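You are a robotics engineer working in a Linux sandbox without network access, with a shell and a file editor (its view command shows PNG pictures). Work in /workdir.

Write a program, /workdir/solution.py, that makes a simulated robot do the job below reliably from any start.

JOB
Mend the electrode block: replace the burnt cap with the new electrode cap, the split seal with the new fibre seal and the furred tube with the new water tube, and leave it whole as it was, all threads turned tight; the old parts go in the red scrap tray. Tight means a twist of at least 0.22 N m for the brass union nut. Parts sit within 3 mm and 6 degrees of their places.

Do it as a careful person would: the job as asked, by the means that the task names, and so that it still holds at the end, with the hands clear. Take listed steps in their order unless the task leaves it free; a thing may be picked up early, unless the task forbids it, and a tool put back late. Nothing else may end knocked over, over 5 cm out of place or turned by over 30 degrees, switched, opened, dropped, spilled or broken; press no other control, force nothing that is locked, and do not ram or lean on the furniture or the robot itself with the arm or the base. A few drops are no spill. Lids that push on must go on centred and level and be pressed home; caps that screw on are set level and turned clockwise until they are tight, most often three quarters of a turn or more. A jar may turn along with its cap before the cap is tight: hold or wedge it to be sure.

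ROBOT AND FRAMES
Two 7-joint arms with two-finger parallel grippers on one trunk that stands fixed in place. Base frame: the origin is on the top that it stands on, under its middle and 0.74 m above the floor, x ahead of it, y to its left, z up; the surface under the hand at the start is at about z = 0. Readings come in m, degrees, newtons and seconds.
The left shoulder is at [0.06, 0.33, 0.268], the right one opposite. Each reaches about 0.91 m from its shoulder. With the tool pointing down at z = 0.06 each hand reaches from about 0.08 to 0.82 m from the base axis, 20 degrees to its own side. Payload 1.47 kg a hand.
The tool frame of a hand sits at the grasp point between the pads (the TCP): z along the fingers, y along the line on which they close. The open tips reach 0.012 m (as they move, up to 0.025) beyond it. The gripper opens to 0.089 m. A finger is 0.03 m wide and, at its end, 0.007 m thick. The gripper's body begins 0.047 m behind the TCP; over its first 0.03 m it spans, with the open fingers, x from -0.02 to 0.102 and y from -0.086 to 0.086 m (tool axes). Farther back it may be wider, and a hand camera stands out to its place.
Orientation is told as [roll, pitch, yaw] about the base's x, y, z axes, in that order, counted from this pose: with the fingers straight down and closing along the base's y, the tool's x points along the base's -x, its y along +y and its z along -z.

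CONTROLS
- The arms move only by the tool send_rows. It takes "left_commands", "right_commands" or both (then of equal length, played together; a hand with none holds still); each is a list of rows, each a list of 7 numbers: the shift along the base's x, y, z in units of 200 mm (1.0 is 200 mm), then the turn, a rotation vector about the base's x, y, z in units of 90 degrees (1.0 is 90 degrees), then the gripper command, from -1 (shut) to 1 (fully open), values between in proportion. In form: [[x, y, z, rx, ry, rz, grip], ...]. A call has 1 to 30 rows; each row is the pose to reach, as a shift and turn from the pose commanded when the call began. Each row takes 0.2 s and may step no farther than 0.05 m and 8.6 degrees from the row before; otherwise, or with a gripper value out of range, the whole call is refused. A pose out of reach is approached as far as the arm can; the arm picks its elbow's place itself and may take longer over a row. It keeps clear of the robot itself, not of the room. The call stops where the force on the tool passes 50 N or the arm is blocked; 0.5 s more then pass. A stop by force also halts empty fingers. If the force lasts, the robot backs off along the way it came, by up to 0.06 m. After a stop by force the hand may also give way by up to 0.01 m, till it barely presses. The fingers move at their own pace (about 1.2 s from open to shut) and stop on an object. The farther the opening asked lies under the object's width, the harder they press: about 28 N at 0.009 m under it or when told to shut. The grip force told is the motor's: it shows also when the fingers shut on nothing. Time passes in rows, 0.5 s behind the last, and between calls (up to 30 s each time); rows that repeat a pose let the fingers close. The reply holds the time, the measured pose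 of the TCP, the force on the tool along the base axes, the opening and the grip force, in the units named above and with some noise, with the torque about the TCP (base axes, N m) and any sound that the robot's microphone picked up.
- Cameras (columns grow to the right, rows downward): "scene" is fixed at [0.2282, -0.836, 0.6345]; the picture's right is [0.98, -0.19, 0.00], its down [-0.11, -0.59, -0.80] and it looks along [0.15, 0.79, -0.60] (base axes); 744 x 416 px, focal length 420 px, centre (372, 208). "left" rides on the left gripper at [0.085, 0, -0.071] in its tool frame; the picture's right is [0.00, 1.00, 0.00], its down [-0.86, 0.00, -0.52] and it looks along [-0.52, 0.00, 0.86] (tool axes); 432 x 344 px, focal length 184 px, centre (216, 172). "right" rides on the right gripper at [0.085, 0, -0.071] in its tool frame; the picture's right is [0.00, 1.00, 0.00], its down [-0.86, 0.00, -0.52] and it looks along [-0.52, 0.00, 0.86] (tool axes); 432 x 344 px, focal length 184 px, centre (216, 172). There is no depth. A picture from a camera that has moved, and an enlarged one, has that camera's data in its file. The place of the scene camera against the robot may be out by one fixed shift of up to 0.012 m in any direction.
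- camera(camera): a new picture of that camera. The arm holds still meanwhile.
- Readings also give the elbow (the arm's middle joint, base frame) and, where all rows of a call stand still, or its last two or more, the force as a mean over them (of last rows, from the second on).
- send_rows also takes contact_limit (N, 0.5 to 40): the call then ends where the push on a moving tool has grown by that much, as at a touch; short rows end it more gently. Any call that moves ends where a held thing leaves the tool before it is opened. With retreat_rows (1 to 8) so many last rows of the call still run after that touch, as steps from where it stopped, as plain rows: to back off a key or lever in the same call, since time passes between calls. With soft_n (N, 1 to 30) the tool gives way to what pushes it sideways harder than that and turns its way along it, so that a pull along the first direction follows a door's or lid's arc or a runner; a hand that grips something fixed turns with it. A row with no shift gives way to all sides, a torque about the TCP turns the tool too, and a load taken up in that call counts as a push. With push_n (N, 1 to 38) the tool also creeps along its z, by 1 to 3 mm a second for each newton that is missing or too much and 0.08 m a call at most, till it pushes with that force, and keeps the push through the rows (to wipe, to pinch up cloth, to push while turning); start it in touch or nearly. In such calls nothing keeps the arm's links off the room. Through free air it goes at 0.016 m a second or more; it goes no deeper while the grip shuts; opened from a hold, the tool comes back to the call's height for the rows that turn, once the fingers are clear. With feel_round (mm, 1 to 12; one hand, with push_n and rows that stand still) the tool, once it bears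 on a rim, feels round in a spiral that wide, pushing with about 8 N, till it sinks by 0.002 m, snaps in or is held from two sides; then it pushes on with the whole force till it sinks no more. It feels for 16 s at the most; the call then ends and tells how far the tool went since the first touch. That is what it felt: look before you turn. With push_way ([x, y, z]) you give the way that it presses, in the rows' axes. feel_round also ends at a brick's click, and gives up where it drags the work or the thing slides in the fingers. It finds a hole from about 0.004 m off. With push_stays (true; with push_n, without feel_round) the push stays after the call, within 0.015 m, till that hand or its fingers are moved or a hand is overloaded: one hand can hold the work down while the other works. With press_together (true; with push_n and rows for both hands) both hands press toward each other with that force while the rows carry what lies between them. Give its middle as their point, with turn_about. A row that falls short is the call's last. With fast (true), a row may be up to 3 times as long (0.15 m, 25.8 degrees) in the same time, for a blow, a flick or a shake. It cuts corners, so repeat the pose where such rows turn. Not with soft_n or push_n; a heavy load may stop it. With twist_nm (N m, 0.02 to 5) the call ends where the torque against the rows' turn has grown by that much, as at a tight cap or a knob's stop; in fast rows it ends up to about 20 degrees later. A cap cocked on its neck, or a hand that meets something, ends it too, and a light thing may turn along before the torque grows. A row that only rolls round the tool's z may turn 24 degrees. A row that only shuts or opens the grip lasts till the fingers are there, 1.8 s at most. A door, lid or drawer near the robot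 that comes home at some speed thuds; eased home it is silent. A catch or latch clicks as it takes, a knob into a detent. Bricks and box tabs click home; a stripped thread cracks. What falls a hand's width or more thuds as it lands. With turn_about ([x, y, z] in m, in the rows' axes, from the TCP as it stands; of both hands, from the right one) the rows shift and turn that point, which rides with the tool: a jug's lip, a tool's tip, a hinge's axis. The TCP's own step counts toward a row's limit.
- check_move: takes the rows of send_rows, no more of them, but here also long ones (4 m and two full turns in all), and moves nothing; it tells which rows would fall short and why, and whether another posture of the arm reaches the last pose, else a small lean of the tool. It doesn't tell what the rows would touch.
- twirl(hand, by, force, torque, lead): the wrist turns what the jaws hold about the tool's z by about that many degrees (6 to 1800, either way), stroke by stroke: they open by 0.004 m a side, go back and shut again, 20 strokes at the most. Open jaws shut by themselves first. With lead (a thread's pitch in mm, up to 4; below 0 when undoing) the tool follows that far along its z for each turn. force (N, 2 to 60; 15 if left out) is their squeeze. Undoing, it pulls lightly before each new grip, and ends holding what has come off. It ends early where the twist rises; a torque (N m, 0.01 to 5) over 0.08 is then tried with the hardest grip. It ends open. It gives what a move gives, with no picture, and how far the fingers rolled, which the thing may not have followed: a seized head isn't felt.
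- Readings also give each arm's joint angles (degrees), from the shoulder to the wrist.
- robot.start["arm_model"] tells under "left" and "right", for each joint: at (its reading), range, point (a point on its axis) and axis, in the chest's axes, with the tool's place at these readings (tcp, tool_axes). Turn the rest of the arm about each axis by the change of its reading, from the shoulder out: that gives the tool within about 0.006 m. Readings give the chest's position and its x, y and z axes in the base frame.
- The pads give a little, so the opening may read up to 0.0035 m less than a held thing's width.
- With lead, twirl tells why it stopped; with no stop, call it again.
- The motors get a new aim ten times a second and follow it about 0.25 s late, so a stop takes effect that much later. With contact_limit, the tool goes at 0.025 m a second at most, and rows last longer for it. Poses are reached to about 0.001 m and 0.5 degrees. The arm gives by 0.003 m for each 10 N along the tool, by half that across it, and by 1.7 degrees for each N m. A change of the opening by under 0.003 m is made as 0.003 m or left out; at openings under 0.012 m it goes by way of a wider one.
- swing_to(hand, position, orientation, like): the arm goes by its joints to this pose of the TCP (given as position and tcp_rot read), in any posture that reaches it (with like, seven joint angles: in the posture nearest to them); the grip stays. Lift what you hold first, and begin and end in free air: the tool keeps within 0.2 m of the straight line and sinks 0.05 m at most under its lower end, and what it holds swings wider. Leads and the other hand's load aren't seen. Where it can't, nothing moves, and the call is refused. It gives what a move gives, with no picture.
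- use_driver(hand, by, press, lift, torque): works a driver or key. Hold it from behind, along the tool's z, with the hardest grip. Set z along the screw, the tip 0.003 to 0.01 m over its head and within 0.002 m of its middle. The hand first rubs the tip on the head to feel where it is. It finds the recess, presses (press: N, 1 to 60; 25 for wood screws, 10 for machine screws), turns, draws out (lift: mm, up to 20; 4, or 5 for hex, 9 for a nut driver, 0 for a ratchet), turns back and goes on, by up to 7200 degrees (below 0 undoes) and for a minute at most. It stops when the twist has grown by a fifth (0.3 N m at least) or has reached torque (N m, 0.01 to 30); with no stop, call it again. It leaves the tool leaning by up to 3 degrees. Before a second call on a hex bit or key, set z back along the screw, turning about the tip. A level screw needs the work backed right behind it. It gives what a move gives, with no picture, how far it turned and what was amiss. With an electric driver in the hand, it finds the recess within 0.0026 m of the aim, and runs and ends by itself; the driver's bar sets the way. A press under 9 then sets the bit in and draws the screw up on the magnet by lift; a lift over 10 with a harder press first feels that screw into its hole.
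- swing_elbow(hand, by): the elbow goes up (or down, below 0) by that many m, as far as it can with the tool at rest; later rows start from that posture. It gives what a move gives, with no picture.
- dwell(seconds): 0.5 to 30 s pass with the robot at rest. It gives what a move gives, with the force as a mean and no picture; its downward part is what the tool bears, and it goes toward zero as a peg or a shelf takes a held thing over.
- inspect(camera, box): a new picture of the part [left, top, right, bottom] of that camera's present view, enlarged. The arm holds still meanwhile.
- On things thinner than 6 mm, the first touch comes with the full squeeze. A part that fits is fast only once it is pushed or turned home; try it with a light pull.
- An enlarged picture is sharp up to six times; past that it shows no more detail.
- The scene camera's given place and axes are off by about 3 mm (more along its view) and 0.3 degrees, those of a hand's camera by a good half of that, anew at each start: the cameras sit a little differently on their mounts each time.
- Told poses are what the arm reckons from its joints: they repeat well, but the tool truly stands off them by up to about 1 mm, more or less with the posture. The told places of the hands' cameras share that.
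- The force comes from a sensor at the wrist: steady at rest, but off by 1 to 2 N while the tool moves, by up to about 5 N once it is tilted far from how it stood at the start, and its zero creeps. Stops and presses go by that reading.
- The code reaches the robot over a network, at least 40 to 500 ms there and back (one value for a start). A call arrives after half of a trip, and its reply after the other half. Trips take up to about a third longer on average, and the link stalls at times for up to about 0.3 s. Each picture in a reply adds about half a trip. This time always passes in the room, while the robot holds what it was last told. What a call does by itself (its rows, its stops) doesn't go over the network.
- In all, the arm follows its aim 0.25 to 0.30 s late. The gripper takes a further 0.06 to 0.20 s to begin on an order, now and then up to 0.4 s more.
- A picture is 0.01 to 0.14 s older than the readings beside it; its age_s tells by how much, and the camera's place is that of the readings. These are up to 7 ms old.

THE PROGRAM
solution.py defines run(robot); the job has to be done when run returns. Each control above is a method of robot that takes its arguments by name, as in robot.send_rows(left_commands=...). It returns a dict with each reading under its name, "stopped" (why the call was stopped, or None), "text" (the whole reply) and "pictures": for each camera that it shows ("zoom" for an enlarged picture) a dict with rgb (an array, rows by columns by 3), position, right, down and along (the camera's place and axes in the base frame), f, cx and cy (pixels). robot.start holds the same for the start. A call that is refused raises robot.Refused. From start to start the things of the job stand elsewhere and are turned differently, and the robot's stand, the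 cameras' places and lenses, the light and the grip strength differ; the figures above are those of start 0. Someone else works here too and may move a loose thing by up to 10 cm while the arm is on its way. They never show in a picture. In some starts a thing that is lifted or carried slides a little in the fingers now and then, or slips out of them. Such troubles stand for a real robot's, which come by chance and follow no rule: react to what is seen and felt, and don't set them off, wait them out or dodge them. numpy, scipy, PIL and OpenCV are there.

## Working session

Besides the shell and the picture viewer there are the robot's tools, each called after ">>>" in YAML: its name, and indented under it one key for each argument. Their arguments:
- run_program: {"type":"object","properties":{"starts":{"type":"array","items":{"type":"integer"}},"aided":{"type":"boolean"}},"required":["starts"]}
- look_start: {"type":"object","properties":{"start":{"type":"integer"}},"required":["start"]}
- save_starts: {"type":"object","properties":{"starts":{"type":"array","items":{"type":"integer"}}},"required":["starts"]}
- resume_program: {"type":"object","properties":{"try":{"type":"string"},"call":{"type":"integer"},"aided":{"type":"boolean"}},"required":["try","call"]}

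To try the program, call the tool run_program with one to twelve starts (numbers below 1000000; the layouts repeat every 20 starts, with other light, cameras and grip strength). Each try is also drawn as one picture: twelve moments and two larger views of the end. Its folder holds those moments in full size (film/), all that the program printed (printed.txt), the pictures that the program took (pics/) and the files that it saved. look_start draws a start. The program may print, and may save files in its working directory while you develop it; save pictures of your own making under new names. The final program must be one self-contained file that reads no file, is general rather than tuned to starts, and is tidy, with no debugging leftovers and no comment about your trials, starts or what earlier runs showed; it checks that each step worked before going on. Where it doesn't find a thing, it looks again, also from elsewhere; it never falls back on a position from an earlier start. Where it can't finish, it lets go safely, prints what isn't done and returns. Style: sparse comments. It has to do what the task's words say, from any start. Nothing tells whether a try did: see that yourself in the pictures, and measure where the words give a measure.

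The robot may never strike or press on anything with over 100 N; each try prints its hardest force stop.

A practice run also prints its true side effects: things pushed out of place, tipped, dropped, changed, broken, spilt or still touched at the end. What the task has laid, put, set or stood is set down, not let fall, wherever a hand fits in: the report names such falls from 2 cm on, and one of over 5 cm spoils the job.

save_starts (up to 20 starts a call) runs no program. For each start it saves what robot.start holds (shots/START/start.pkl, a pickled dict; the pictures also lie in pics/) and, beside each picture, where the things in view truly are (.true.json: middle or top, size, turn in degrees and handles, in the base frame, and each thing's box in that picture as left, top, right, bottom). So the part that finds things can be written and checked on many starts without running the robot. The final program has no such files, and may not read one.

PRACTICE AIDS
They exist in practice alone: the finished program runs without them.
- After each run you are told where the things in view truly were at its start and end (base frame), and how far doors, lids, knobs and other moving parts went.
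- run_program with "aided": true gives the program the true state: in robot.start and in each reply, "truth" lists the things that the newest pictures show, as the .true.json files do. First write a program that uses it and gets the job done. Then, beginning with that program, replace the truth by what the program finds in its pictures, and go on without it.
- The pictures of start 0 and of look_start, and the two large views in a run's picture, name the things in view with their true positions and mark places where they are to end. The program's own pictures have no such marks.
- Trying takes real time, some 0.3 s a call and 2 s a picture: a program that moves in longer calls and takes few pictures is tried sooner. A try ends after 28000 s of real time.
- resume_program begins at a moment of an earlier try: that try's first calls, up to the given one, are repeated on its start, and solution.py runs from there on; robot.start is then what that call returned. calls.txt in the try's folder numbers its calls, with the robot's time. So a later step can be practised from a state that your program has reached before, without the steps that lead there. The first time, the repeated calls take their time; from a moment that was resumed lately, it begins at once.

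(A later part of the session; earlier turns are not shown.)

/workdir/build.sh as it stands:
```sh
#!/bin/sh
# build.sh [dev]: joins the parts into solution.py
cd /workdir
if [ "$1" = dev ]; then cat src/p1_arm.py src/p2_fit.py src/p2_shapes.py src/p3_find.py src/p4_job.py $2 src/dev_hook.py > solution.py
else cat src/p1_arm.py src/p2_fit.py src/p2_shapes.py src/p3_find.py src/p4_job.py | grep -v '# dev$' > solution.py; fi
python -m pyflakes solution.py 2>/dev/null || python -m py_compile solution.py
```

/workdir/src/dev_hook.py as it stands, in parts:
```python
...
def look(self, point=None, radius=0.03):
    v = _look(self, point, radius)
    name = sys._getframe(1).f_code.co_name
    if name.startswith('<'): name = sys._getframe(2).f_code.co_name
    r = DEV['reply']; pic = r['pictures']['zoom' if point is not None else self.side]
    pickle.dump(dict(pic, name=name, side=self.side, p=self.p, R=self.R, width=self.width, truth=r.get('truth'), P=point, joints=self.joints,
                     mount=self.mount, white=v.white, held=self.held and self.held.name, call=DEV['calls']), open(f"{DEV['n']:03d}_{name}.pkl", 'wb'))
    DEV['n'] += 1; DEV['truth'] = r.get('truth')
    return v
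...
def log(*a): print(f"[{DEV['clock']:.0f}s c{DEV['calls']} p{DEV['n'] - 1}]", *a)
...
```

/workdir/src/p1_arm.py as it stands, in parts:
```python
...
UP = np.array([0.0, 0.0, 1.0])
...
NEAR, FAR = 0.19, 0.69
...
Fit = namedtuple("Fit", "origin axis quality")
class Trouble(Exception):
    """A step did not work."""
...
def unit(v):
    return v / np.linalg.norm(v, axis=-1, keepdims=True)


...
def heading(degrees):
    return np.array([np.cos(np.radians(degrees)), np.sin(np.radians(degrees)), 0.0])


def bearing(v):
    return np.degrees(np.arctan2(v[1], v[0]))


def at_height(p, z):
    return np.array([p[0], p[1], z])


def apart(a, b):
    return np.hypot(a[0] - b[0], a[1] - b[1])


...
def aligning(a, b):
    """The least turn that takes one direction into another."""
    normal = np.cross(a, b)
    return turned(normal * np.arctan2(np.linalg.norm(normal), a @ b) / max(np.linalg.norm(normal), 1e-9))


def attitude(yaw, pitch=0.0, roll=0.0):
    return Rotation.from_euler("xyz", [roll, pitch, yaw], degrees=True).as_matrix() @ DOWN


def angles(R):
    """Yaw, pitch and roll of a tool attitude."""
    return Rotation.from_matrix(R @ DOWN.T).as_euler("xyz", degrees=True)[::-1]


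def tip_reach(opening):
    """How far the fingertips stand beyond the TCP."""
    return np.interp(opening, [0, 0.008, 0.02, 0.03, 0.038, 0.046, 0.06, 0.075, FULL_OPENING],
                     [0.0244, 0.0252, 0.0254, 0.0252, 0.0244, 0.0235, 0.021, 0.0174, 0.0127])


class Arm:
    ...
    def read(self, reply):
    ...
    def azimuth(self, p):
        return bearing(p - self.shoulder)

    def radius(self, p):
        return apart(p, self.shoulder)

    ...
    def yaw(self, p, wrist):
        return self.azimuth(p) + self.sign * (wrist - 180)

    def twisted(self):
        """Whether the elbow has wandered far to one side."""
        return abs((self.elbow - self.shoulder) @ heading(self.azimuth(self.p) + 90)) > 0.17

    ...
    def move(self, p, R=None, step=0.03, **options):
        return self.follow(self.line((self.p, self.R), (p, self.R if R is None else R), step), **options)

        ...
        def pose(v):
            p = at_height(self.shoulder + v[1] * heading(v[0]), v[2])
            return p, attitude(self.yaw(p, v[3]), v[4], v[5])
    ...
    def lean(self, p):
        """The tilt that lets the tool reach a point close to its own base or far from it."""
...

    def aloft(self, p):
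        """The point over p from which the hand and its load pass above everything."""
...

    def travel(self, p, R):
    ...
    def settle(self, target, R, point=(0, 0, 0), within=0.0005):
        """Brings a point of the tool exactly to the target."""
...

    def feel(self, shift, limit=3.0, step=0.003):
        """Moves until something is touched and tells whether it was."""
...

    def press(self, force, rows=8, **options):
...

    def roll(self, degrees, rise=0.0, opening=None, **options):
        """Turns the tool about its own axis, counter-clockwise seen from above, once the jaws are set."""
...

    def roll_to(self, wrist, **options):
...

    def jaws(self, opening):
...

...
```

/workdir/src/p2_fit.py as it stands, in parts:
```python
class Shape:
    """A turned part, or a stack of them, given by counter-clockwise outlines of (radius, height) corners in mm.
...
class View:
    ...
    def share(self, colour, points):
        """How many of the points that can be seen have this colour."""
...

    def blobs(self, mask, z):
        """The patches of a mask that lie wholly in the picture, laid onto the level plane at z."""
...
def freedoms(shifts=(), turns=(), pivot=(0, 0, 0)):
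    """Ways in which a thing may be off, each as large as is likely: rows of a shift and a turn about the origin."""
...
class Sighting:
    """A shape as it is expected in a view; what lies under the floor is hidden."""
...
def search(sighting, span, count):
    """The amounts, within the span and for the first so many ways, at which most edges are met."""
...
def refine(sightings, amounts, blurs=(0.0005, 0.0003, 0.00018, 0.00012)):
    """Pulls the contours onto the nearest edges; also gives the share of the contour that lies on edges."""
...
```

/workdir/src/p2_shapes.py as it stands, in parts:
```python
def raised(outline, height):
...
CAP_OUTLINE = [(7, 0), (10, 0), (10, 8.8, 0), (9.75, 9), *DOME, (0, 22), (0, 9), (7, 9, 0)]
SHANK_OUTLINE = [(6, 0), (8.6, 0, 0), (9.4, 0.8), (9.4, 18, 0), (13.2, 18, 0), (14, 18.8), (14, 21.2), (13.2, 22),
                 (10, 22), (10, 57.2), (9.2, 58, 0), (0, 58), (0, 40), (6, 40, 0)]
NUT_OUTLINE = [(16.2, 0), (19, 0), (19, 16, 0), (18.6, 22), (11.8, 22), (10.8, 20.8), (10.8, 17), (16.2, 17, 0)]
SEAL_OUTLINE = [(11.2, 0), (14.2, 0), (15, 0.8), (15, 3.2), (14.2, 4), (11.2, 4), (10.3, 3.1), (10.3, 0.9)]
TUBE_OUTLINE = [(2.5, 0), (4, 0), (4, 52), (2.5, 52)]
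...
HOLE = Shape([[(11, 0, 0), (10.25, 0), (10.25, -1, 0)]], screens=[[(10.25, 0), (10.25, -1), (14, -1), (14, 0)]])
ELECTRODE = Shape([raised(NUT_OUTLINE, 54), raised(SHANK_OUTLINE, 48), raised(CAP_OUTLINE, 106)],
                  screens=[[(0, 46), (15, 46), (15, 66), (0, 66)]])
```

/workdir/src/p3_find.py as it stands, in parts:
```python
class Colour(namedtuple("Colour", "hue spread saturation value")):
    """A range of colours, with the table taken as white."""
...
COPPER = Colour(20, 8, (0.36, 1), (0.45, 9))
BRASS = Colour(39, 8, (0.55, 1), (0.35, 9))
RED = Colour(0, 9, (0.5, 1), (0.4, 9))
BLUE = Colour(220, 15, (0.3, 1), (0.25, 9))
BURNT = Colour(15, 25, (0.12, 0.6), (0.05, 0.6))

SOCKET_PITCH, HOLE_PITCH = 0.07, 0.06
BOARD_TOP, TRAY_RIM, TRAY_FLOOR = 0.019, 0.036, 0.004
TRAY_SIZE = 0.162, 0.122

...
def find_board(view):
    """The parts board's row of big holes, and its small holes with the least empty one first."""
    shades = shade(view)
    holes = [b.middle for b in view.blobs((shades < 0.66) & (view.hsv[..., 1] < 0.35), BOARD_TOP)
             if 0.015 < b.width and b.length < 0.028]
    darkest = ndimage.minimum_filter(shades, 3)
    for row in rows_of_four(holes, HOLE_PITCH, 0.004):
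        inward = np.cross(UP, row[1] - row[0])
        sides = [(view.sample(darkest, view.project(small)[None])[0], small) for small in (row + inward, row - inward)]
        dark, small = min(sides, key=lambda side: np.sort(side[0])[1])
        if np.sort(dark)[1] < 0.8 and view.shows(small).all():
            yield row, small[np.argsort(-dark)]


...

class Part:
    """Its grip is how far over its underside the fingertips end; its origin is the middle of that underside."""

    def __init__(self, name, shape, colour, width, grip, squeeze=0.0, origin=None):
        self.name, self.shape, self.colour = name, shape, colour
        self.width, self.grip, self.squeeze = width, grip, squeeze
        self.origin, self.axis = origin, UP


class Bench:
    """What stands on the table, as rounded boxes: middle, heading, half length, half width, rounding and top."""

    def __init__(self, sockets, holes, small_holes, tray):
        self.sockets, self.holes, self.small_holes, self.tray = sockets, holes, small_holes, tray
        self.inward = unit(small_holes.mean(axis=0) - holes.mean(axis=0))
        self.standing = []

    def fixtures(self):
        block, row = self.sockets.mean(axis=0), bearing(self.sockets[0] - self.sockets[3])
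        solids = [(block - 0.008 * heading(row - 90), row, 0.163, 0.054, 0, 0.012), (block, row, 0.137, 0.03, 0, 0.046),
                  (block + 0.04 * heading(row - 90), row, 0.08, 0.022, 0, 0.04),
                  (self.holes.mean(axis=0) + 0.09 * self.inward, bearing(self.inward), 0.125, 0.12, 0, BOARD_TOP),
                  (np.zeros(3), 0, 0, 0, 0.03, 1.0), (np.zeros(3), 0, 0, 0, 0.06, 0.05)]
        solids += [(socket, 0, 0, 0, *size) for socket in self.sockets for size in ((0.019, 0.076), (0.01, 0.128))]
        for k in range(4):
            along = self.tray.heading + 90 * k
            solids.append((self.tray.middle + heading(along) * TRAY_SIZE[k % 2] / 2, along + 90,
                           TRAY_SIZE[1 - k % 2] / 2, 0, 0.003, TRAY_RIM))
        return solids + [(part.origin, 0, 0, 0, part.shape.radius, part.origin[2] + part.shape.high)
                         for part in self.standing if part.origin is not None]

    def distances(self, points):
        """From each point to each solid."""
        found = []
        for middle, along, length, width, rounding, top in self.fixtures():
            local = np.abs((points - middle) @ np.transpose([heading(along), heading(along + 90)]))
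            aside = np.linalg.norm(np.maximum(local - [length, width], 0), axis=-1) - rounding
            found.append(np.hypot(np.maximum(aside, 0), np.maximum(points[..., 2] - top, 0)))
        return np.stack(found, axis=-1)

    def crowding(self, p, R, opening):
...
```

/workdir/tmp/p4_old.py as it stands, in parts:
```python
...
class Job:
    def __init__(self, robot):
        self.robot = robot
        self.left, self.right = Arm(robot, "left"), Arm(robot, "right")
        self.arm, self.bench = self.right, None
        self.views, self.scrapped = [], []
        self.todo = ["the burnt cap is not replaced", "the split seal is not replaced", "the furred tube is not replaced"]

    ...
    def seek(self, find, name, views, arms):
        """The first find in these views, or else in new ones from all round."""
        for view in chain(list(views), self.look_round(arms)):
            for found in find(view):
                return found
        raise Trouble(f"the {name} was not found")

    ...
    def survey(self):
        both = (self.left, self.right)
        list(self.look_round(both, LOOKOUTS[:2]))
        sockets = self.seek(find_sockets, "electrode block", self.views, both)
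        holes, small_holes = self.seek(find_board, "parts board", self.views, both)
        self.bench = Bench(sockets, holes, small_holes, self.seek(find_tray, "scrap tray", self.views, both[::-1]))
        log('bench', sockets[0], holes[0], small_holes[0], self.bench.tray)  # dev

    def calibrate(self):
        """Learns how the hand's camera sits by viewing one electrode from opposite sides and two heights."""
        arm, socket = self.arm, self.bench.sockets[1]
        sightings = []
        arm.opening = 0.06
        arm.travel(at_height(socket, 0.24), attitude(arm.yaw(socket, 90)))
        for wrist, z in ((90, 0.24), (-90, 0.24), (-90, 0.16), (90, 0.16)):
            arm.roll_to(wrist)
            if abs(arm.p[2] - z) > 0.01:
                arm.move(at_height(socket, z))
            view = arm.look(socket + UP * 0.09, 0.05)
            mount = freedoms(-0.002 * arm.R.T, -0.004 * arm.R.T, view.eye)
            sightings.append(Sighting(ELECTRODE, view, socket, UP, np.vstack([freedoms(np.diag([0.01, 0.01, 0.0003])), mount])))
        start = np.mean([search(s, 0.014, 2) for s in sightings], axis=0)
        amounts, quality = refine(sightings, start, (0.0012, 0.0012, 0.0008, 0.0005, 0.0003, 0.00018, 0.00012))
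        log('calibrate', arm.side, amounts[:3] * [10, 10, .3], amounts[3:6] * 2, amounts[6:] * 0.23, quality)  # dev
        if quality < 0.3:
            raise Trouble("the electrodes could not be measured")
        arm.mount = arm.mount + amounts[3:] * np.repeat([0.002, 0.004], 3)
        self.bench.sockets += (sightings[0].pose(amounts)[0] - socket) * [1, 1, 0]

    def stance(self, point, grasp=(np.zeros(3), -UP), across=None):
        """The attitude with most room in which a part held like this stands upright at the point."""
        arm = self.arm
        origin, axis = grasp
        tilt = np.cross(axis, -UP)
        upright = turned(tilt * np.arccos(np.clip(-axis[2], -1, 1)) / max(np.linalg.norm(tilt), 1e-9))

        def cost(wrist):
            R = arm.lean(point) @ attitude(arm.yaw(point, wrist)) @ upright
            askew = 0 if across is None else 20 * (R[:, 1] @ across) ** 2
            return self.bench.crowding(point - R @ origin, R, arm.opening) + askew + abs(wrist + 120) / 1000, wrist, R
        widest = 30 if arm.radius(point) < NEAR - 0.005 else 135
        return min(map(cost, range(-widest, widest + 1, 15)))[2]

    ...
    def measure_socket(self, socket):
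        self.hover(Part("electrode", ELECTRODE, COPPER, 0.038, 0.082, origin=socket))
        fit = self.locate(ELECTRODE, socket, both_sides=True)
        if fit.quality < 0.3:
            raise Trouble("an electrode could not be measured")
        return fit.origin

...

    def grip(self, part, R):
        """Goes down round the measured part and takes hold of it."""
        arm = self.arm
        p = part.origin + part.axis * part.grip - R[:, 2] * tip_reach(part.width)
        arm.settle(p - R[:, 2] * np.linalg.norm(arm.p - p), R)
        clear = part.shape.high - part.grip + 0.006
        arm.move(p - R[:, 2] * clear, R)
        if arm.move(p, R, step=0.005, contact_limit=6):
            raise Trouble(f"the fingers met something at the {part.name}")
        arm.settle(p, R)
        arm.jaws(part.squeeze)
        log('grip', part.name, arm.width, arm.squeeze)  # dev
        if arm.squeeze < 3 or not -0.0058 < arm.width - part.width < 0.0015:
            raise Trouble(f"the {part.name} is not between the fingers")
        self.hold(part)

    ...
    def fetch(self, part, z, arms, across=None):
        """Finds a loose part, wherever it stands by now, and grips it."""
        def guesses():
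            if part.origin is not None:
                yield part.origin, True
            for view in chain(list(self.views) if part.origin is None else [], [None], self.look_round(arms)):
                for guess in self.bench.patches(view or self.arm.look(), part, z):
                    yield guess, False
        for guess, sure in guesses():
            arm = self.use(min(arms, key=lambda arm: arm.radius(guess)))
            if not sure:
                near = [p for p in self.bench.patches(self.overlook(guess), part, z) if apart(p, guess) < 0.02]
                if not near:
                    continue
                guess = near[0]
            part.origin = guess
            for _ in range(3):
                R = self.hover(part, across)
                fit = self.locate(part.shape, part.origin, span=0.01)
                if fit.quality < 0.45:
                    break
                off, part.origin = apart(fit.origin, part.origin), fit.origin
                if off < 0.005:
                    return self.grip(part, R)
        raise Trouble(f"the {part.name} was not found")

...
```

```bash
cd /workdir && python - <<'E'
s=open('src/p3_find.py').read()
s=s.replace('''BURNT = Colour(15, 25, (0.12, 0.6), (0.05, 0.6))
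''','''BURNT = Colour(15, 25, (0.12, 0.6), (0.05, 0.6))
BROWN = Colour(15, 11, (0.24, 0.62), (0.22, 0.78))
OLIVE = Colour(40, 13, (0.28, 0.68), (0.15, 0.78))
STEEL = Colour(0, 180, (0, 0.22), (0.3, 9))
''')
s=s.replace("BOARD_TOP, TRAY_RIM, TRAY_FLOOR = 0.019, 0.036, 0.004","BOARD_TOP, BAR_TOP, HOLE_FLOOR, TRAY_RIM, TRAY_FLOOR = 0.018, 0.026, 0.006, 0.036, 0.004")
s=s[:s.index('class Part:')]+'''class Part:
    """Its origin is the middle of its underside; places are where it is expected to stand."""

    def __init__(self, name, kind, colour, places=()):
        self.name, self.kind, self.colour, self.places = name, kind, colour, list(places)
        self.shape, self.width = kind.shape, kind.width
        self.origin, self.axis = None, UP

    def middle(self):
        return self.origin + self.axis * self.shape.high / 2


class Bench:
    """What stands on the table, as rounded boxes: middle, heading, half length, half width, rounding and top."""

    def __init__(self, sockets, holes, small_holes, tray):
        self.sockets, self.holes, self.small_holes, self.tray = sockets, holes, small_holes, tray
        self.inward = unit(small_holes.mean(axis=0) - holes.mean(axis=0))
        self.loose = set()

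    def floors(self):
        block, row, inward = self.sockets.mean(axis=0), bearing(self.sockets[0] - self.sockets[3]), bearing(self.inward)
        return [(block - 0.008 * heading(row - 90), row, 0.163, 0.054, 0, 0.012), (block, row, 0.137, 0.03, 0, 0.046),
                (self.holes.mean(axis=0) + 0.09 * self.inward, inward, 0.125, 0.12, 0, BOARD_TOP),
                (self.tray.middle, self.tray.heading, TRAY_SIZE[0] / 2, TRAY_SIZE[1] / 2, 0, TRAY_FLOOR),
                *((hole + 0.18 * self.inward, inward, 0.018, 0.006, 0.003, BAR_TOP) for hole in self.holes),
                *((socket, 0, 0, 0, 0.015, SEAL.seat) for socket in self.sockets)]

    def obstacles(self):
        block, row = self.sockets.mean(axis=0), bearing(self.sockets[0] - self.sockets[3])
        solids = [(block + 0.04 * heading(row - 90), row, 0.08, 0.022, 0, 0.04),
                  (np.zeros(3), 0, 0, 0, 0.03, 1.0), (np.zeros(3), 0, 0, 0, 0.06, 0.05)]
        solids += [(socket, 0, 0, 0, *size) for socket in self.sockets for size in ((0.019, 0.076), (0.01, 0.128))]
        for k in range(4):
            along = self.tray.heading + 90 * k
            solids.append((self.tray.middle + heading(along) * TRAY_SIZE[k % 2] / 2, along + 90,
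                           TRAY_SIZE[1 - k % 2] / 2, 0, 0.003, TRAY_RIM))
        return solids + [(p.origin, 0, 0, 0, p.shape.radius, p.origin[2] + p.shape.high) for p in self.loose]

    @staticmethod
    def aside(points, solid):
        middle, along, length, width, rounding, _ = solid
        local = np.abs((points - middle) @ np.transpose([heading(along), heading(along + 90)]))
        return np.maximum(np.linalg.norm(np.maximum(local - [length, width], 0), axis=-1) - rounding, 0)

    def level(self, point):
        """The height of what a thing would rest on here."""
        return max([0.0] + [floor[5] for floor in self.floors() if self.aside(point, floor) == 0])

    def distances(self, points):
        """From each point to each solid."""
        return np.stack([np.hypot(self.aside(points, solid), np.maximum(points[..., 2] - solid[5], 0))
                         for solid in self.floors() + self.obstacles()], axis=-1)

    def crowding(self, p, R, opening):
        """How close the hand comes to things, the table and the signs that lean at the back."""
        tip, side = tip_reach(opening), opening / 2
        balls = np.array([(x, y * s, z, r) for s in (-1, 1) for x, y, z, r in (
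            (-0.01, side + 0.004, tip - 0.005, 0.005), (0.01, side + 0.004, tip - 0.005, 0.005),
            (0, side + 0.008, tip - 0.028, 0.012), (0, side + 0.016, -0.025, 0.018), (0, side + 0.02, -0.06, 0.024),
            (0, 0.02, -0.095, 0.04), (0.08, 0.006, -0.071, 0.025), (0, 0, -0.16, 0.05), (0, 0, -0.25, 0.055))])
        middles = p + balls[:, :3] @ R.T
        back = max(self.sockets[:, 0].max() + 0.11, p[0] + 0.035) + 0.4 * middles[:, 2] - middles[:, 0]
        room = np.c_[self.distances(middles), back, middles[:, 2]] - balls[:, 3:]
        return np.sum(np.maximum(0.02 - room, 0) ** 2) / 0.02 ** 2

    def free_spot(self, arms, near):
        """A bare place on the table in front of the block, within easy reach of the arms."""
        x, y = np.meshgrid(np.arange(0.15, self.sockets[:, 0].min() - 0.08, 0.01), np.arange(-0.5, 0.5, 0.01))
        spots = np.c_[x.ravel(), y.ravel(), 0 * x.ravel()]
        cost = np.hypot(*(spots - near)[:, :2].T) + 20 * np.maximum(0.055 - self.distances(spots).min(axis=1), 0)
        for arm in arms:
            cost += 9 * (np.abs(np.hypot(*(spots - arm.shoulder)[:, :2].T) - 0.45) > 0.19)
        return spots[np.argmin(cost)]

    def patches(self, view, part):
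        """Where something of the part's colour and size lies in the open, the nearest to the robot first."""
        found = []
        for z in {0.0, *(floor[5] for floor in self.floors())}:
            for blob in view.blobs(part.colour(view.hsv), z + part.shape.high / 2):
                sight = blob.middle + np.outer(np.linspace(0.025, 0.3, 40), unit(view.eye - blob.middle))
                if (0.75 < blob.width / part.width < 1.45 and blob.length < 1.6 * part.width + part.shape.high
                        and self.level(blob.middle) == z and blob.middle[0] < self.sockets[:, 0].max() + 0.24
                        and self.distances(sight).min() > 0.002):
                    found.append(at_height(blob.middle, z))
        return sorted(found, key=lambda p: p[0])
'''
open('src/p3_find.py','w').write(s)

s=open('src/p2_shapes.py').read()
s=s[:s.index('SEAT = ')]+'''# Grip is where the fingertips end over the underside, seat the underside's height in the block, and entry
# the height over the seat at which the part is still clear.
Kind = namedtuple("Kind", "shape width grip squeeze seat entry")
CAP = Kind(Shape([CAP_OUTLINE]), 0.02, 0.002, 0.0, 0.106, 0.012)
SHANK = Kind(Shape([SHANK_OUTLINE, raised(CAP_OUTLINE, 58)]), 0.02, 0.0346, 0.0, 0.048, 0.037)
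NUT = Kind(Shape([NUT_OUTLINE]), 0.038, 0.008, 0.0, 0.054, 0.07)
SEAL = Kind(Shape([SEAL_OUTLINE]), 0.03, -0.001, 0.025, 0.062, 0.023)
TUBE = Kind(Shape([TUBE_OUTLINE]), 0.008, 0.038, 0.0, 0.03, 0.038)
THREAD_LENGTH, THREAD_PITCH = 0.0065, 0.002

'''+s[s.index('HOLE = '):]
open('src/p2_shapes.py','w').write(s)
E
cat > src/p4_job.py <<'E'


LOOKOUTS = [(20, 0.30, 135, 15), (-35, 0.34, -135, 10), (-55, 0.46, -135, 8), (-20, 0.44, -135, 8),
            (-65, 0.30, 0, 0), (-10, 0.30, 0, 0), (45, 0.30, 0, 0)]
STROKE = 300


class Worker:
    """Finding, taking and placing things, with one arm at a time."""

    def __init__(self, robot):
        self.left, self.right = Arm(robot, "left"), Arm(robot, "right")
        self.arm, self.bench, self.views = self.right, None, []

    def swing(self, azimuth, radius, wrist, pitch=0.0, z=0.36):
        arm = self.arm
        if arm.p[2] < 0.2:
            arm.move(at_height(arm.aloft(arm.p), 0.21))
        p = at_height(arm.shoulder + radius * heading(arm.sign * azimuth), z)
        arm.swing(p, attitude(arm.yaw(p, wrist), pitch))

    def park(self):
        self.swing(70, 0.28, -120, z=0.3)

    def use(self, arm):
        if arm is not self.arm or arm.twisted() and not arm.held:
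            self.park()
        self.arm = arm
        return arm

    def look_round(self, arms, lookouts=LOOKOUTS):
        for arm in arms:
            for lookout in lookouts:
                self.use(arm)
                self.swing(*lookout)
                self.views.insert(0, arm.look())
                yield self.views[0]

    def seek(self, find, name, views, arms):
        """The first find in these views, or else in new ones from all round."""
        for view in chain(list(views), self.look_round(arms)):
            for found in find(view):
                return found
        raise Trouble(f"the {name} was not found")

    def overlook(self, point, radius=None):
        arm = self.arm
        reach = arm.radius(point)
        reach, wrist = (max(reach + 0.05, 0.23), 0) if reach < 0.3 else (min(reach - 0.05, 0.62), -135)
        p = at_height(arm.shoulder + reach * heading(arm.azimuth(point)), 0.22)
        arm.travel(p, attitude(arm.yaw(p, wrist)))
        return arm.look(point, radius) if radius else arm.look()

    def survey(self):
        both = (self.left, self.right)
        list(self.look_round(both, LOOKOUTS[:2]))
        sockets = self.seek(find_sockets, "electrode block", self.views, both)
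        holes, small_holes = self.seek(find_board, "parts board", self.views, both)
        self.bench = Bench(sockets, holes, small_holes, self.seek(find_tray, "scrap tray", self.views, both[::-1]))
        log('bench', sockets[0] * 1000, holes[0] * 1000, small_holes[0] * 1000, self.bench.tray.middle * 1000)  # dev

    def calibrate(self, index):
        """Learns how the hand's camera sits by viewing one electrode from opposite sides and two heights."""
        arm, socket = self.arm, self.bench.sockets[index]
        sightings = []
        arm.opening = 0.06
        arm.travel(at_height(socket, 0.24), attitude(arm.yaw(socket, 90)))
        for wrist, z in ((90, 0.24), (-90, 0.24), (-90, 0.165), (90, 0.165)):
            arm.move(at_height(socket, z)) if abs(arm.p[2] - z) > 0.01 else arm.roll_to(wrist)
            view = arm.look(socket + UP * 0.09, 0.05)
            mount = freedoms(-0.002 * arm.R.T, -0.004 * arm.R.T, view.eye)
            sightings.append(Sighting(ELECTRODE, view, socket, UP, np.vstack([freedoms(np.diag([0.01, 0.01, 0.0003])), mount])))
        start = np.mean([search(s, 0.014, 2) for s in sightings], axis=0)
        amounts, quality = refine(sightings, start, (0.0012, 0.0012, 0.0008, 0.0005, 0.0003, 0.00018, 0.00012))
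        log('calibrate', arm.side, socket * 1000 + amounts[:3] * [10, 10, .3], amounts[3:6] * 2, amounts[6:] * 0.23, round(quality, 2))  # dev
        if quality < 0.35:
            raise Trouble("the electrodes could not be measured")
        arm.mount = arm.mount + amounts[3:] * np.repeat([0.002, 0.004], 3)
        self.bench.sockets += amounts[:3] * [0.01, 0.01, 0]

    def stance(self, point, grasp=(np.zeros(3), -UP), wish=lambda R: 0.0):
        """The attitude with most room in which a part held like this stands upright at the point."""
        arm = self.arm
        foot, up = grasp

        def cost(wrist):
            R = arm.lean(point) @ attitude(arm.yaw(point, wrist)) @ aligning(up, -UP)
            if arm.held:
                R = aligning(R @ up, UP) @ R
            return self.bench.crowding(point - R @ foot, R, arm.opening) + wish(R) + abs(wrist + 120) / 1000, wrist, R
        widest = 30 if arm.radius(point) < NEAR - 0.005 else 135
        return min(map(cost, range(-widest, widest + 1, 5)))[2]

    def hover(self, tips, width, wish=lambda R: 0.0):
        """Holds the open hand a little short of where its fingertips are to go."""
        arm = self.arm
        arm.opening = width + 0.016
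        R = self.stance(tips, (UP * tip_reach(width), -UP), wish)
        arm.travel(tips - R[:, 2] * (tip_reach(width) + 0.06), R)
        return R

    def picture(self, shape, origin, axis, margin):
        return self.arm.look(origin + axis * (shape.low + shape.high) / 2, shape.radius + 0.35 * (shape.high - shape.low) + margin)

    def locate(self, shape, views, origin, span=0.008, floor=-1.0, lift=0.0003):
        """Fits an upright shape near the origin."""
        sightings = [Sighting(shape, view, origin, UP, freedoms(np.diag([0.01, 0.01, lift])), floor) for view in views]
        amounts, quality = refine(sightings, np.mean([search(s, span, 2) for s in sightings], axis=0))
        log('locate', self.arm.side, sightings[0].pose(amounts)[0] * 1000, 'off', (sightings[0].pose(amounts)[0] - origin) * 1000, 'q', round(quality, 2))  # dev
        return Fit(*sightings[0].pose(amounts), quality)

    def measure_socket(self, index):
        """Views from opposite sides cancel the errors of height."""
        arm, socket = self.arm, self.bench.sockets[index]
        arm.opening = 0.054
        arm.travel(at_height(socket, 0.165), attitude(arm.yaw(socket, 90)))
        views = [self.picture(ELECTRODE, socket, UP, 0.006)]
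        arm.roll_to(-90)
        fit = self.locate(ELECTRODE, views + [self.picture(ELECTRODE, socket, UP, 0.006)], socket, lift=0.001)
        if fit.quality < 0.3:
            raise Trouble("an electrode could not be measured")
        socket[:] = fit.origin

    def confirm(self, part, origin):
        """Looks closely for the part near the origin; gives the attitude in which to grip it, or None."""
        bench = self.bench
        floor = bench.level(origin)
        across = bench.inward if floor == BAR_TOP else np.zeros(3)
        for _ in range(2):
            R = self.hover(origin + UP * part.kind.grip, part.width, lambda R: 20 * (R[:, 1] @ across) ** 2)
            view = self.picture(part.shape, origin, UP, 0.012)
            fit = self.locate(part.shape, [view], origin, floor=floor - 0.001)
            body = part.shape.body(fit.origin, fit.axis)
            log('   colour', part.name, round(view.share(part.colour, body[body[:, 2] > floor]), 2))  # dev
            if fit.quality < 0.4 or view.share(part.colour, body[body[:, 2] > floor]) < 0.5:
                return None
            off, origin = apart(fit.origin, origin), fit.origin
            if off < 0.005:
                part.origin, part.axis = fit.origin, fit.axis
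                return R

    def leads(self, part, arm):
        """Where the part may be: its known places first, then whatever looks like it in ever more pictures."""
        yield from part.places
        last = part.origin if part.origin is not None else (part.places or [None])[0]
        for view in chain(list(self.views) if last is None else [], [None], self.look_round((self.left, self.right))):
            if view is None and last is None:
                continue
            for last in self.bench.patches(view or self.overlook(last), part):
                self.use(arm)
                yield from (p for p in self.bench.patches(self.overlook(last, 0.06), part) if apart(p, last) < 0.03)

    def fetch(self, part, arm):
        """Finds the part, wherever it is by now, and takes it up."""
        self.bench.loose.discard(part)
        for origin in self.leads(part, arm):
            self.use(arm)
            R = self.confirm(part, origin)
            if R is not None:
                part.places = [part.origin]
                return self.grip(part, R)
        raise Trouble(f"the {part.name} was not found")

    def grip(self, part, R):
        arm, kind = self.arm, part.kind
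        way = R[:, 2]
        p = part.origin + part.axis * kind.grip - way * tip_reach(part.width)
        clear = p - way * (part.shape.high - kind.grip + 0.008)
        arm.move(clear, R)
        if arm.move(p, R, step=0.005, contact_limit=6):
            raise Trouble(f"the fingers met something at the {part.name}")
        arm.settle(p, R, within=0.0006)
        arm.jaws(kind.squeeze)
        log('grip', part.name, arm.width, arm.squeeze)  # dev
        if arm.squeeze < 4 or not -0.004 < arm.width - part.width < 0.0015:
            arm.jaws(part.width + 0.016)
            raise Trouble(f"the {part.name} was not between the fingers")
        arm.held = part
        arm.grasp = arm.R.T @ (part.origin - arm.p) * [1, 0, 1], unit(arm.R.T @ part.axis * [1, 0, 1])
        arm.move(arm.p + UP * 0.02, step=0.005)

    def regard(self):
        """Measures how the held part sits in the fingers; it may have slid down or swung."""
        arm, part = self.arm, self.arm.held
        origin, axis = self.underside(), arm.R @ arm.grasp[1]
        view = self.picture(part.shape, origin - UP * 0.004, axis, 0.01)
        x, y, z = arm.R.T
        fits = []
        for slid, loose in ((0, 0.0005), (0.004, 0.0005), (0.008, 0.0005), (0.012, 0.0005), (0, 0.004), (0.006, 0.004)):
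            ways = freedoms([0.003 * UP, loose * x, 0.0005 * y], [0.05 * y, 0.01 * x], arm.p + 0.016 * z)
            sighting = Sighting(part.shape, view, origin - UP * slid, axis, ways[[0, 3, 1, 2, 4]])
            amounts, quality = refine([sighting], search(sighting, 0.003, 2 if loose < 0.001 else 3))
            fits.append(Fit(*sighting.pose(amounts), quality - 0.05 * (slid > 0) - 0.08 * (loose > 0.001)))
        fit = max(fits, key=lambda fit: fit.quality)
        log('regard', part.name, 'was', arm.grasp[0] * 1000, np.degrees(arm.grasp[1][:2]), 'seen', arm.R.T @ (fit.origin - arm.p) * 1000, np.degrees(arm.R.T @ fit.axis)[:2], 'q', np.array([f.quality for f in fits]))  # dev
        if fit.quality > 0.35:
            arm.grasp = arm.R.T @ (fit.origin - arm.p), arm.R.T @ fit.axis

    def underside(self):
        return self.arm.p + self.arm.R @ self.arm.grasp[0]

    def carry(self, point, height):
        """Brings the held part upright to that height over the point."""
        arm = self.arm
        R = self.stance(point, arm.grasp)
        arm.travel(point + UP * height - R @ arm.grasp[0], R)

    def let_go(self, place):
        arm, part = self.arm, self.arm.held
        part.origin, part.axis, part.places = place, UP, [place]
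        arm.held = None
        arm.jaws(part.width + 0.012)

    def insert(self, seat, entry, slack=0.003):
        """Lowers the held part into its seat; where it catches, it is eased in, then felt in, then looked at anew."""
        arm, part = self.arm, self.arm.held
        part.places.append(seat)
        aids = [] if part.kind is SEAL else [dict(force=6, rows=2, feel_round=4)]
        if part.kind not in (SEAL, TUBE):
            aids.insert(0, dict(force=8, soft_n=1))
        for _ in range(3):
            self.carry(seat, entry + 0.014)
            self.regard()
            R = aligning(arm.R @ arm.grasp[1], UP) @ arm.R
            arm.settle(seat + UP * entry, R, arm.grasp[0])
            arm.feel(-UP * (entry + 0.004), 2.5)
            for aid in [None] + aids:
                if aid:
                    arm.press(**aid)
                log('insert', part.name, aid, (self.underside() - seat) * 1000)  # dev
                if self.underside()[2] - seat[2] < slack:
                    return self.let_go(seat)
            arm.move(arm.p + UP * (seat[2] + entry + 0.005 - self.underside()[2]), step=0.005)
        raise Trouble(f"the {part.name} did not go in")

    def lower(self, spot):
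        arm = self.arm
        self.carry(spot, 0.022)
        touched = arm.feel(-UP * 0.028, 2.5, step=0.004)
        log('lower', arm.held.name, touched, (self.underside() - spot) * 1000)  # dev

    def set_aside(self):
        part, spot = self.arm.held, self.bench.free_spot([self.arm], self.arm.p)
        self.lower(spot)
        self.let_go(spot)
        self.bench.loose.add(part)

    def persist(self, step, tries=3):
        for left in reversed(range(tries)):
            try:
                return step()
            except Trouble as trouble:
                if not left:
                    raise
                print(f"Trying again: {trouble}.")

    def transfer(self, part, arm, deliver):
        """Takes the part and delivers it; one that is lost on the way is found again."""
        def attempt():
            try:
                if self.arm.held is not part:
                    self.fetch(part, arm)
                deliver()
            except Slipped:
                part.origin = self.underside()
                part.places = [place for place in part.places if apart(place, part.origin) < 0.03]
                log('SLIP', part.name, part.origin * 1000, self.arm.stop, self.arm.width, self.arm.squeeze)  # dev
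                self.arm.look()  # dev
                raise
        self.persist(attempt, 5)


class Job(Worker):
    def __init__(self, robot):
        super().__init__(robot)
        self.todo = ["burnt cap", "split seal", "furred tube"]
        self.rack, self.opened = None, None

    def scrap(self):
        """Sets the held part down in the tray, which may have been moved."""
        arm, bench = self.arm, self.bench
        bench.tray = self.seek(find_tray, "scrap tray", [self.overlook(bench.tray.middle)], [arm])
        along = heading(bench.tray.heading % 180)
        spot = at_height(bench.tray.middle + along * 0.04 * (2 - len(self.todo)), TRAY_FLOOR)
        self.lower(spot)
        ring = spot + 0.026 * np.array([heading(a) for a in range(0, 360, 10)])
        red = arm.look().share(RED, ring)
        log('red', red)  # dev
        if red < 0.6:
            raise Trouble("the scrap tray has moved")
        self.let_go(spot)

    def seated(self, part, seat, slack):
        return self.confirm(part, seat) is not None and apart(part.origin, seat) < slack

    def fit_cap(self, seat):
        arm, cap = self.arm, self.arm.held
        arm.sounds.clear()
        self.insert(seat, CAP.entry, 0.004)
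        top = seat + UP * (CAP.shape.high + tip_reach(0))
        arm.travel(top + UP * 0.008, arm.R)
        arm.jaws(0)
        for force in (22, 30):
            arm.press(force, 14, soft_n=2)
            arm.move(arm.p + UP * 0.02)
            if any("snap" in sound for sound in arm.sounds):
                break
        else:
            raise Trouble("the cap did not snap on")
        if not self.seated(cap, seat, 0.002):
            raise Trouble("the cap is not on its shank")

    def change_cap(self):
        bench = self.bench
        index = int(np.argmax([sum(view.share(BURNT, CAP.shape.body(socket + UP * CAP.seat, UP)) for view in self.views)
                               for socket in bench.sockets]))
        self.use(self.right)
        self.persist(lambda: self.calibrate(index))
        self.transfer(Part("burnt cap", CAP, BURNT, [bench.sockets[index] + UP * CAP.seat]), self.right, self.scrap)
        self.use(self.left)
        self.persist(lambda: self.calibrate(index + 1 if index < 3 else 2))
        self.persist(lambda: self.measure_socket(index))
        self.transfer(Part("new cap", CAP, COPPER), self.left, lambda: self.fit_cap(bench.sockets[index] + UP * CAP.seat))
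        self.todo.remove("burnt cap")

    def take_nut(self, socket):
        """Sets the open hand round the nut on this socket."""
        arm = self.arm
        return socket + UP * (NUT.seat + NUT.grip + tip_reach(NUT.width))

    def grip(self, part, R):
        socket = min(self.bench.sockets, key=lambda socket: apart(socket, part.origin))
        if part.kind is NUT and apart(socket, part.origin) < 0.006:
            return self.unscrew(part, socket)
        super().grip(part, R)

    def unscrew(self, nut, socket):
        arm, depth = self.arm, NUT.grip + tip_reach(NUT.width)
        p = socket + UP * (NUT.seat + depth)
        arm.move(at_height(p, 0.12))
        arm.roll_to(-STROKE / 2)
        if arm.move(p, step=0.005, contact_limit=6):
            raise Trouble("the fingers met something at the nut")
        for stroke in range(8):
            arm.settle(at_height(p, arm.p[2]), attitude(angles(arm.R)[0]), within=0.0012 if stroke else 0.0005)
            arm.roll(STROKE, rise=THREAD_PITCH * STROKE / 360, opening=0)
            log('undo', stroke, arm.force, arm.torque, arm.width, arm.joints)  # dev
            here = arm.p
            if stroke >= 3 and not arm.feel(UP * 0.007, 4, step=0.002):
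                arm.held, arm.grasp = nut, (UP * depth, -UP)
                nut.places = [socket + UP * (NUT.seat + THREAD_LENGTH)]
                return
            if stroke >= 3:
                arm.move(here)
            arm.roll_to(-STROKE / 2, opening=0.048)
        raise Trouble("the nut did not come off")

    def tighten(self, socket):
        arm = self.arm
        p = socket + UP * (NUT.seat + NUT.grip + tip_reach(NUT.width) + 0.002)
        for stroke in range(8):
            arm.roll_to(STROKE / 2, opening=0.048)
            arm.settle(p, attitude(angles(arm.R)[0]), within=0.0008)
            rest = arm.torque[2]
            arm.jaws(0.0335)
            stopped = arm.roll(-STROKE, rise=-THREAD_PITCH * STROKE / 360, twist_nm=0.08)
            log('screw', stroke, stopped, arm.joints[6], arm.force, arm.torque, arm.width, arm.squeeze)  # dev
            if stopped:
                arm.jaws(0)
                twists = [0.0, 0.0]
                while len(twists) < 20 and arm.joints[6] > -168 and min(twists[-2:]) < 0.3:
                    arm.roll(-2)
                    twists.append(arm.torque[2] - rest)
                log('twists', np.array(twists))  # dev
                if np.sort(twists)[-2] > 0.26:
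                    return arm.jaws(0.05)
        arm.jaws(0.05)
        raise Trouble("the nut did not get tight")

    def fit_nut(self, socket):
        nut, seat = self.arm.held, socket + UP * NUT.seat
        self.insert(seat + UP * THREAD_LENGTH, NUT.entry)
        nut.places.append(seat)
        self.tighten(socket)
        if not self.seated(nut, seat, 0.002):
            raise Trouble("the nut is not down on its seat")

    def find_rack(self, near):
        """The floor of an empty big hole in the parts board, in which a shank can wait."""
        hole = min(self.bench.holes, key=lambda hole: apart(hole, near))
        self.hover(hole + UP * 0.02, 0.02)
        fit = self.locate(HOLE, [self.picture(HOLE, hole, UP, 0.012)], hole)
        if fit.quality < 0.3:
            raise Trouble("the parts board could not be measured")
        return at_height(fit.origin, HOLE_FLOOR)

    def service(self, index):
        """Opens a socket, renews what is worn in it and closes it again."""
        arm, bench = self.use(self.left), self.bench
        socket = bench.sockets[index]
        if self.rack is None:
            self.rack = self.persist(lambda: self.find_rack(socket))
        self.persist(lambda: self.measure_socket(index))
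        nut = Part("nut", NUT, BRASS, [socket + UP * NUT.seat])
        shank = Part("shank", SHANK, COPPER, [socket + UP * SHANK.seat])
        seal = Part("seal", SEAL, BLUE, [socket + UP * SEAL.seat])
        tube = Part("tube", TUBE, STEEL, [socket + UP * TUBE.seat])
        self.opened = index
        self.transfer(nut, arm, self.set_aside)
        self.transfer(shank, arm, lambda: self.insert(self.rack, 0.017, 0.005))
        bench.loose.add(shank)
        self.use(self.right)
        self.persist(lambda: self.hover(seal.places[0], SEAL.width))
        view = self.arm.look(socket + UP * 0.07, 0.03)
        for part, name, colour, spares in ((seal, "split seal", BROWN, []),
                                           (tube, "furred tube", OLIVE, [at_height(h, HOLE_FLOOR) for h in bench.small_holes])):
            seat = socket + UP * part.kind.seat
            body = part.shape.body(seat, UP)
            body = body[body[:, 2] > SEAL.seat + 0.008 * (part is tube)]
            log('worn?', name, view.share(colour, body), view.share(part.colour, body))  # dev
            if name in self.todo and view.share(colour, body) > view.share(part.colour, body):
                self.transfer(Part(name, part.kind, colour, [seat]), self.right, self.scrap)
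                part.places = spares
                self.transfer(part, arm, lambda: self.insert(seat, part.kind.entry))
                self.todo.remove(name)
        self.use(arm)
        for part in (tube, seal):
            seat = socket + UP * part.kind.seat
            for _ in range(3):
                if self.seated(part, seat, 0.0014 if part is seal else 0.003):
                    break
                self.transfer(part, arm, lambda: self.insert(seat, part.kind.entry))
        self.transfer(shank, arm, lambda: self.insert(socket + UP * SHANK.seat, SHANK.entry))
        self.transfer(nut, arm, lambda: self.fit_nut(socket))
        self.opened = None

    def mend(self):
        self.survey()
        self.change_cap()
        for index in (1, 2, 3, 0):
            if self.todo:
                self.service(index)
        if self.todo:
            raise Trouble("no worn part was found")

    def stop_safely(self):
        for step in (self.set_aside if self.arm.held else None, self.park):
            try:
                step and step()
            except Trouble as trouble:
                print(f"While stopping: {trouble}.")


def run(robot):
    job = Job(robot)
    try:
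        job.mend()
    except Trouble as trouble:
        print(f"Stopped: {trouble}.")
        print("Not replaced:", ", ".join(job.todo) or "nothing")
    job.stop_safely()
E
python - <<'E'
s=open('/workdir/src/dev_hook.py').read()
s=s.replace("if name.startswith('<'): name = sys._getframe(2).f_code.co_name","if name.startswith('<') or name == 'picture': name = sys._getframe(2).f_code.co_name")
s=s.replace("held=self.held and self.held.name,","held=self.held and self.held.name, grasp=self.grasp,")
open('/workdir/src/dev_hook.py','w').write(s)
s=open('/workdir/src/p4_job.py').read()
a=s.index('    def take_nut'); b=s.index('    def grip(self, part, R):\n        socket')
s=s[:a]+s[b:]
open('/workdir/src/p4_job.py','w').write(s)
E
./build.sh dev
```

```text
(no output)
```

```bash
cd /workdir && sed -i 's/inward, 0.018, 0.006, 0.003, BAR_TOP)/inward, 0.012, 0.002, 0.012, BAR_TOP)/' src/p3_find.py && sed -i 's/arm.travel(top + UP \* 0.008, arm.R)/arm.travel(top + UP * 0.012, arm.R)/; s/arm.press(force, 14, soft_n=2)/arm.press(force, 16, soft_n=2)/' src/p4_job.py && ./build.sh dev && echo ok
```

```text
ok
```

>>> run_program:
  starts: [24]

```text
start 24: the program ran to its end; ended at 652 s after 359 calls; force stops 0; side effects: none; picture: runs/023_start24/film.png
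truly, at the start (base frame, m): electrode shank middle [0.35, 0.055, 0.081], turned -90.0 degrees; fibre seal middle [0.275, 0.318, 0.028], turned -83.0 degrees; electrode shank middle [0.35, -0.015, 0.081], turned -90.0 degrees; water tube middle [0.404, 0.273, 0.032], turned -83.0 degrees; electrode shank middle [0.35, -0.085, 0.081], turned -90.0 degrees; electrode shank middle [0.35, -0.155, 0.081], turned -90.0 degrees; brass union nut middle [0.35, 0.055, 0.065], turned -90.0 degrees; electrode cap middle [0.235, -0.054, 0.011], turned -165.0 degrees; brass union nut middle [0.35, -0.015, 0.065], turned -90.0 degrees; electrode cap middle [0.35, -0.015, 0.117], turned -90.0 degrees; brass union nut middle [0.35, -0.085, 0.065], turned -90.0 degrees; electrode cap middle [0.35, -0.085, 0.117], turned -90.0 degrees; brass union nut middle [0.35, -0.155, 0.065], turned -90.0 degrees; electrode cap middle [0.35, -0.155, 0.117], turned -90.0 degrees; burnt cap middle [0.35, 0.055, 0.117], turned -90.0 degrees; scrap tray top [0.225, -0.273, 0.004], turned -68.0 degrees
truly, at the end (base frame, m): electrode shank middle [0.35, 0.055, 0.081], turned -90.0 degrees; fibre seal middle [0.35, -0.015, 0.064], turned 139.0 degrees; electrode shank middle [0.35, -0.015, 0.081], turned -121.0 degrees; water tube middle [0.35, -0.085, 0.056], turned -129.0 degrees; electrode shank middle [0.35, -0.086, 0.081], turned -123.0 degrees; electrode shank middle [0.35, -0.155, 0.081], turned -90.0 degrees; brass union nut middle [0.35, 0.055, 0.065], turned -90.0 degrees; electrode cap middle [0.35, 0.055, 0.118], turned -143.0 degrees; brass union nut middle [0.35, -0.015, 0.065], turned 113.0 degrees; electrode cap middle [0.35, -0.015, 0.117], turned -121.0 degrees; brass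 union nut middle [0.35, -0.085, 0.065], turned 108.0 degrees; electrode cap middle [0.35, -0.086, 0.117], turned -123.0 degrees; brass union nut middle [0.35, -0.155, 0.065], turned -90.0 degrees; electrode cap middle [0.35, -0.155, 0.117], turned -90.0 degrees; burnt cap middle [0.241, -0.311, 0.015], turned 72.0 degrees; split seal middle [0.226, -0.272, 0.006], turned -174.0 degrees
7  59.79] [-0.88  0.09] q [0.62 0.57 0.39 0.32 0.54 0.49]
[466s c238 p45] insert shank None [ 0.42  0.12 11.01]
[468s c239 p45] insert shank {'force': 8, 'soft_n': 1} [0.19 0.25 0.31]
[479s c244 p46] worn? split seal 0.022222222222222223 0.806060606060606
[479s c244 p46] worn? furred tube 0.6015625 0.0234375
[480s c246 p47] locate right [348.38 -85.32  30.54] off [-2.56  0.32  0.01] q 1.0
[480s c246 p47]    colour furred tube 0.93
[488s c253 p47] grip furred tube 0.0076 27.9
[502s c258 p48] lower furred tube True [0.75 1.   0.44]
[502s c259 p49] red 0.9259259259259259
[512s c264 p50] locate left [404.89 272.57   6.05] off [-0.88 -0.51  0.05] q 0.98
[512s c264 p50]    colour tube 1.0
[517s c267 p50] grip tube 0.0079 28.3
[523s c270 p51] regard tube was [ 0.22  0.   63.85] [-0.1 -0. ] seen [-0.3   0.4  63.96] [ 0.44 -0.38] q [0.74 0.7  0.48 0.42 0.67 0.59]
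[529s c273 p51] insert tube None [-0.32  0.42 -0.28]
[532s c276 p52] locate left [350.45 -85.27  30.57] off [-0.49  0.37  0.04] q 0.99
[532s c276 p52]    colour tube 1.0
[534s c278 p53] locate left [351.68 -84.7   62.3 ] off [ 0.75  0.95 -0.23] q 0.51
[534s c278 p53]    colour seal 0.92
[537s c280 p54] locate left [472.5  221.11   5.92] off [ 0.73  0.6  -0.08] q 0.56
[537s c280 p54]    colour shank 1.0
[542s c283 p54] grip shank 0.02 28.0
[548s c286 p55] regard shank was [ 0.56 -0.   59.68] [-0.2  0. ] seen [ 0.79  0.26 59.17] [-0.74 -0.27] q [0.64 0.59 0.33 0.28 0.57 0.52]
[554s c288 p55] insert shank None [ 0.39 -0.31 -0.2 ]
[558s c291 p56] locate left [230.59 -89.97  -0.21] off [ 0.59  0.03 -0.21] q 0.72
[558s c291 p56]    colour nut 0.9
[565s c298 p56] grip nut 0.038 27.9
[570s c301 p57] regard nut was [ 0.39 -0.   32.1 ] [-0.1  0. ] seen [ 0.33 -0.18 32.32] [0.04 0.32] q [0.88 0.84 0.84 0.12 0.8  0.76]
[579s c305 p57] insert nut None [ 0.26 -0.1  -1.25]
[590s c310 p57] screw 0 True -102.8 [0.1 1.3 1. ] [-0.08  0.05 -0.03] 0.038 13.9
[605s c329 p57] twists [0.   0.   0.04 0.03 0.04 0.05 0.04 0.03 0.04 0.04 0.05 0.03 0.03 0.04 0.04 0.03 0.05 0.03 0.04 0.05]
[616s c334 p57] screw 1 False -148.9 [-3.   0.6  1. ] [-0.1   0.07  0.03] 0.0376 13.9
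[627s c339 p57] screw 2 False -150.6 [-3.   0.6  0.9] [-0.14  0.08  0.04] 0.038 13.5
[637s c343 p57] screw 3 True -62.8 [1.7 0.3 0.9] [-0.07  0.08 -0.05] 0.0376 13.1
[646s c354 p57] twists [0.   0.   0.02 0.07 0.06 0.1  0.14 0.16 0.22 0.24 0.3  0.38]
[648s c357 p58] locate left [350.79 -85.5   54.35] off [-0.14  0.14 -0.18] q 0.56
[648s c357 p58]    colour nut 0.64
```

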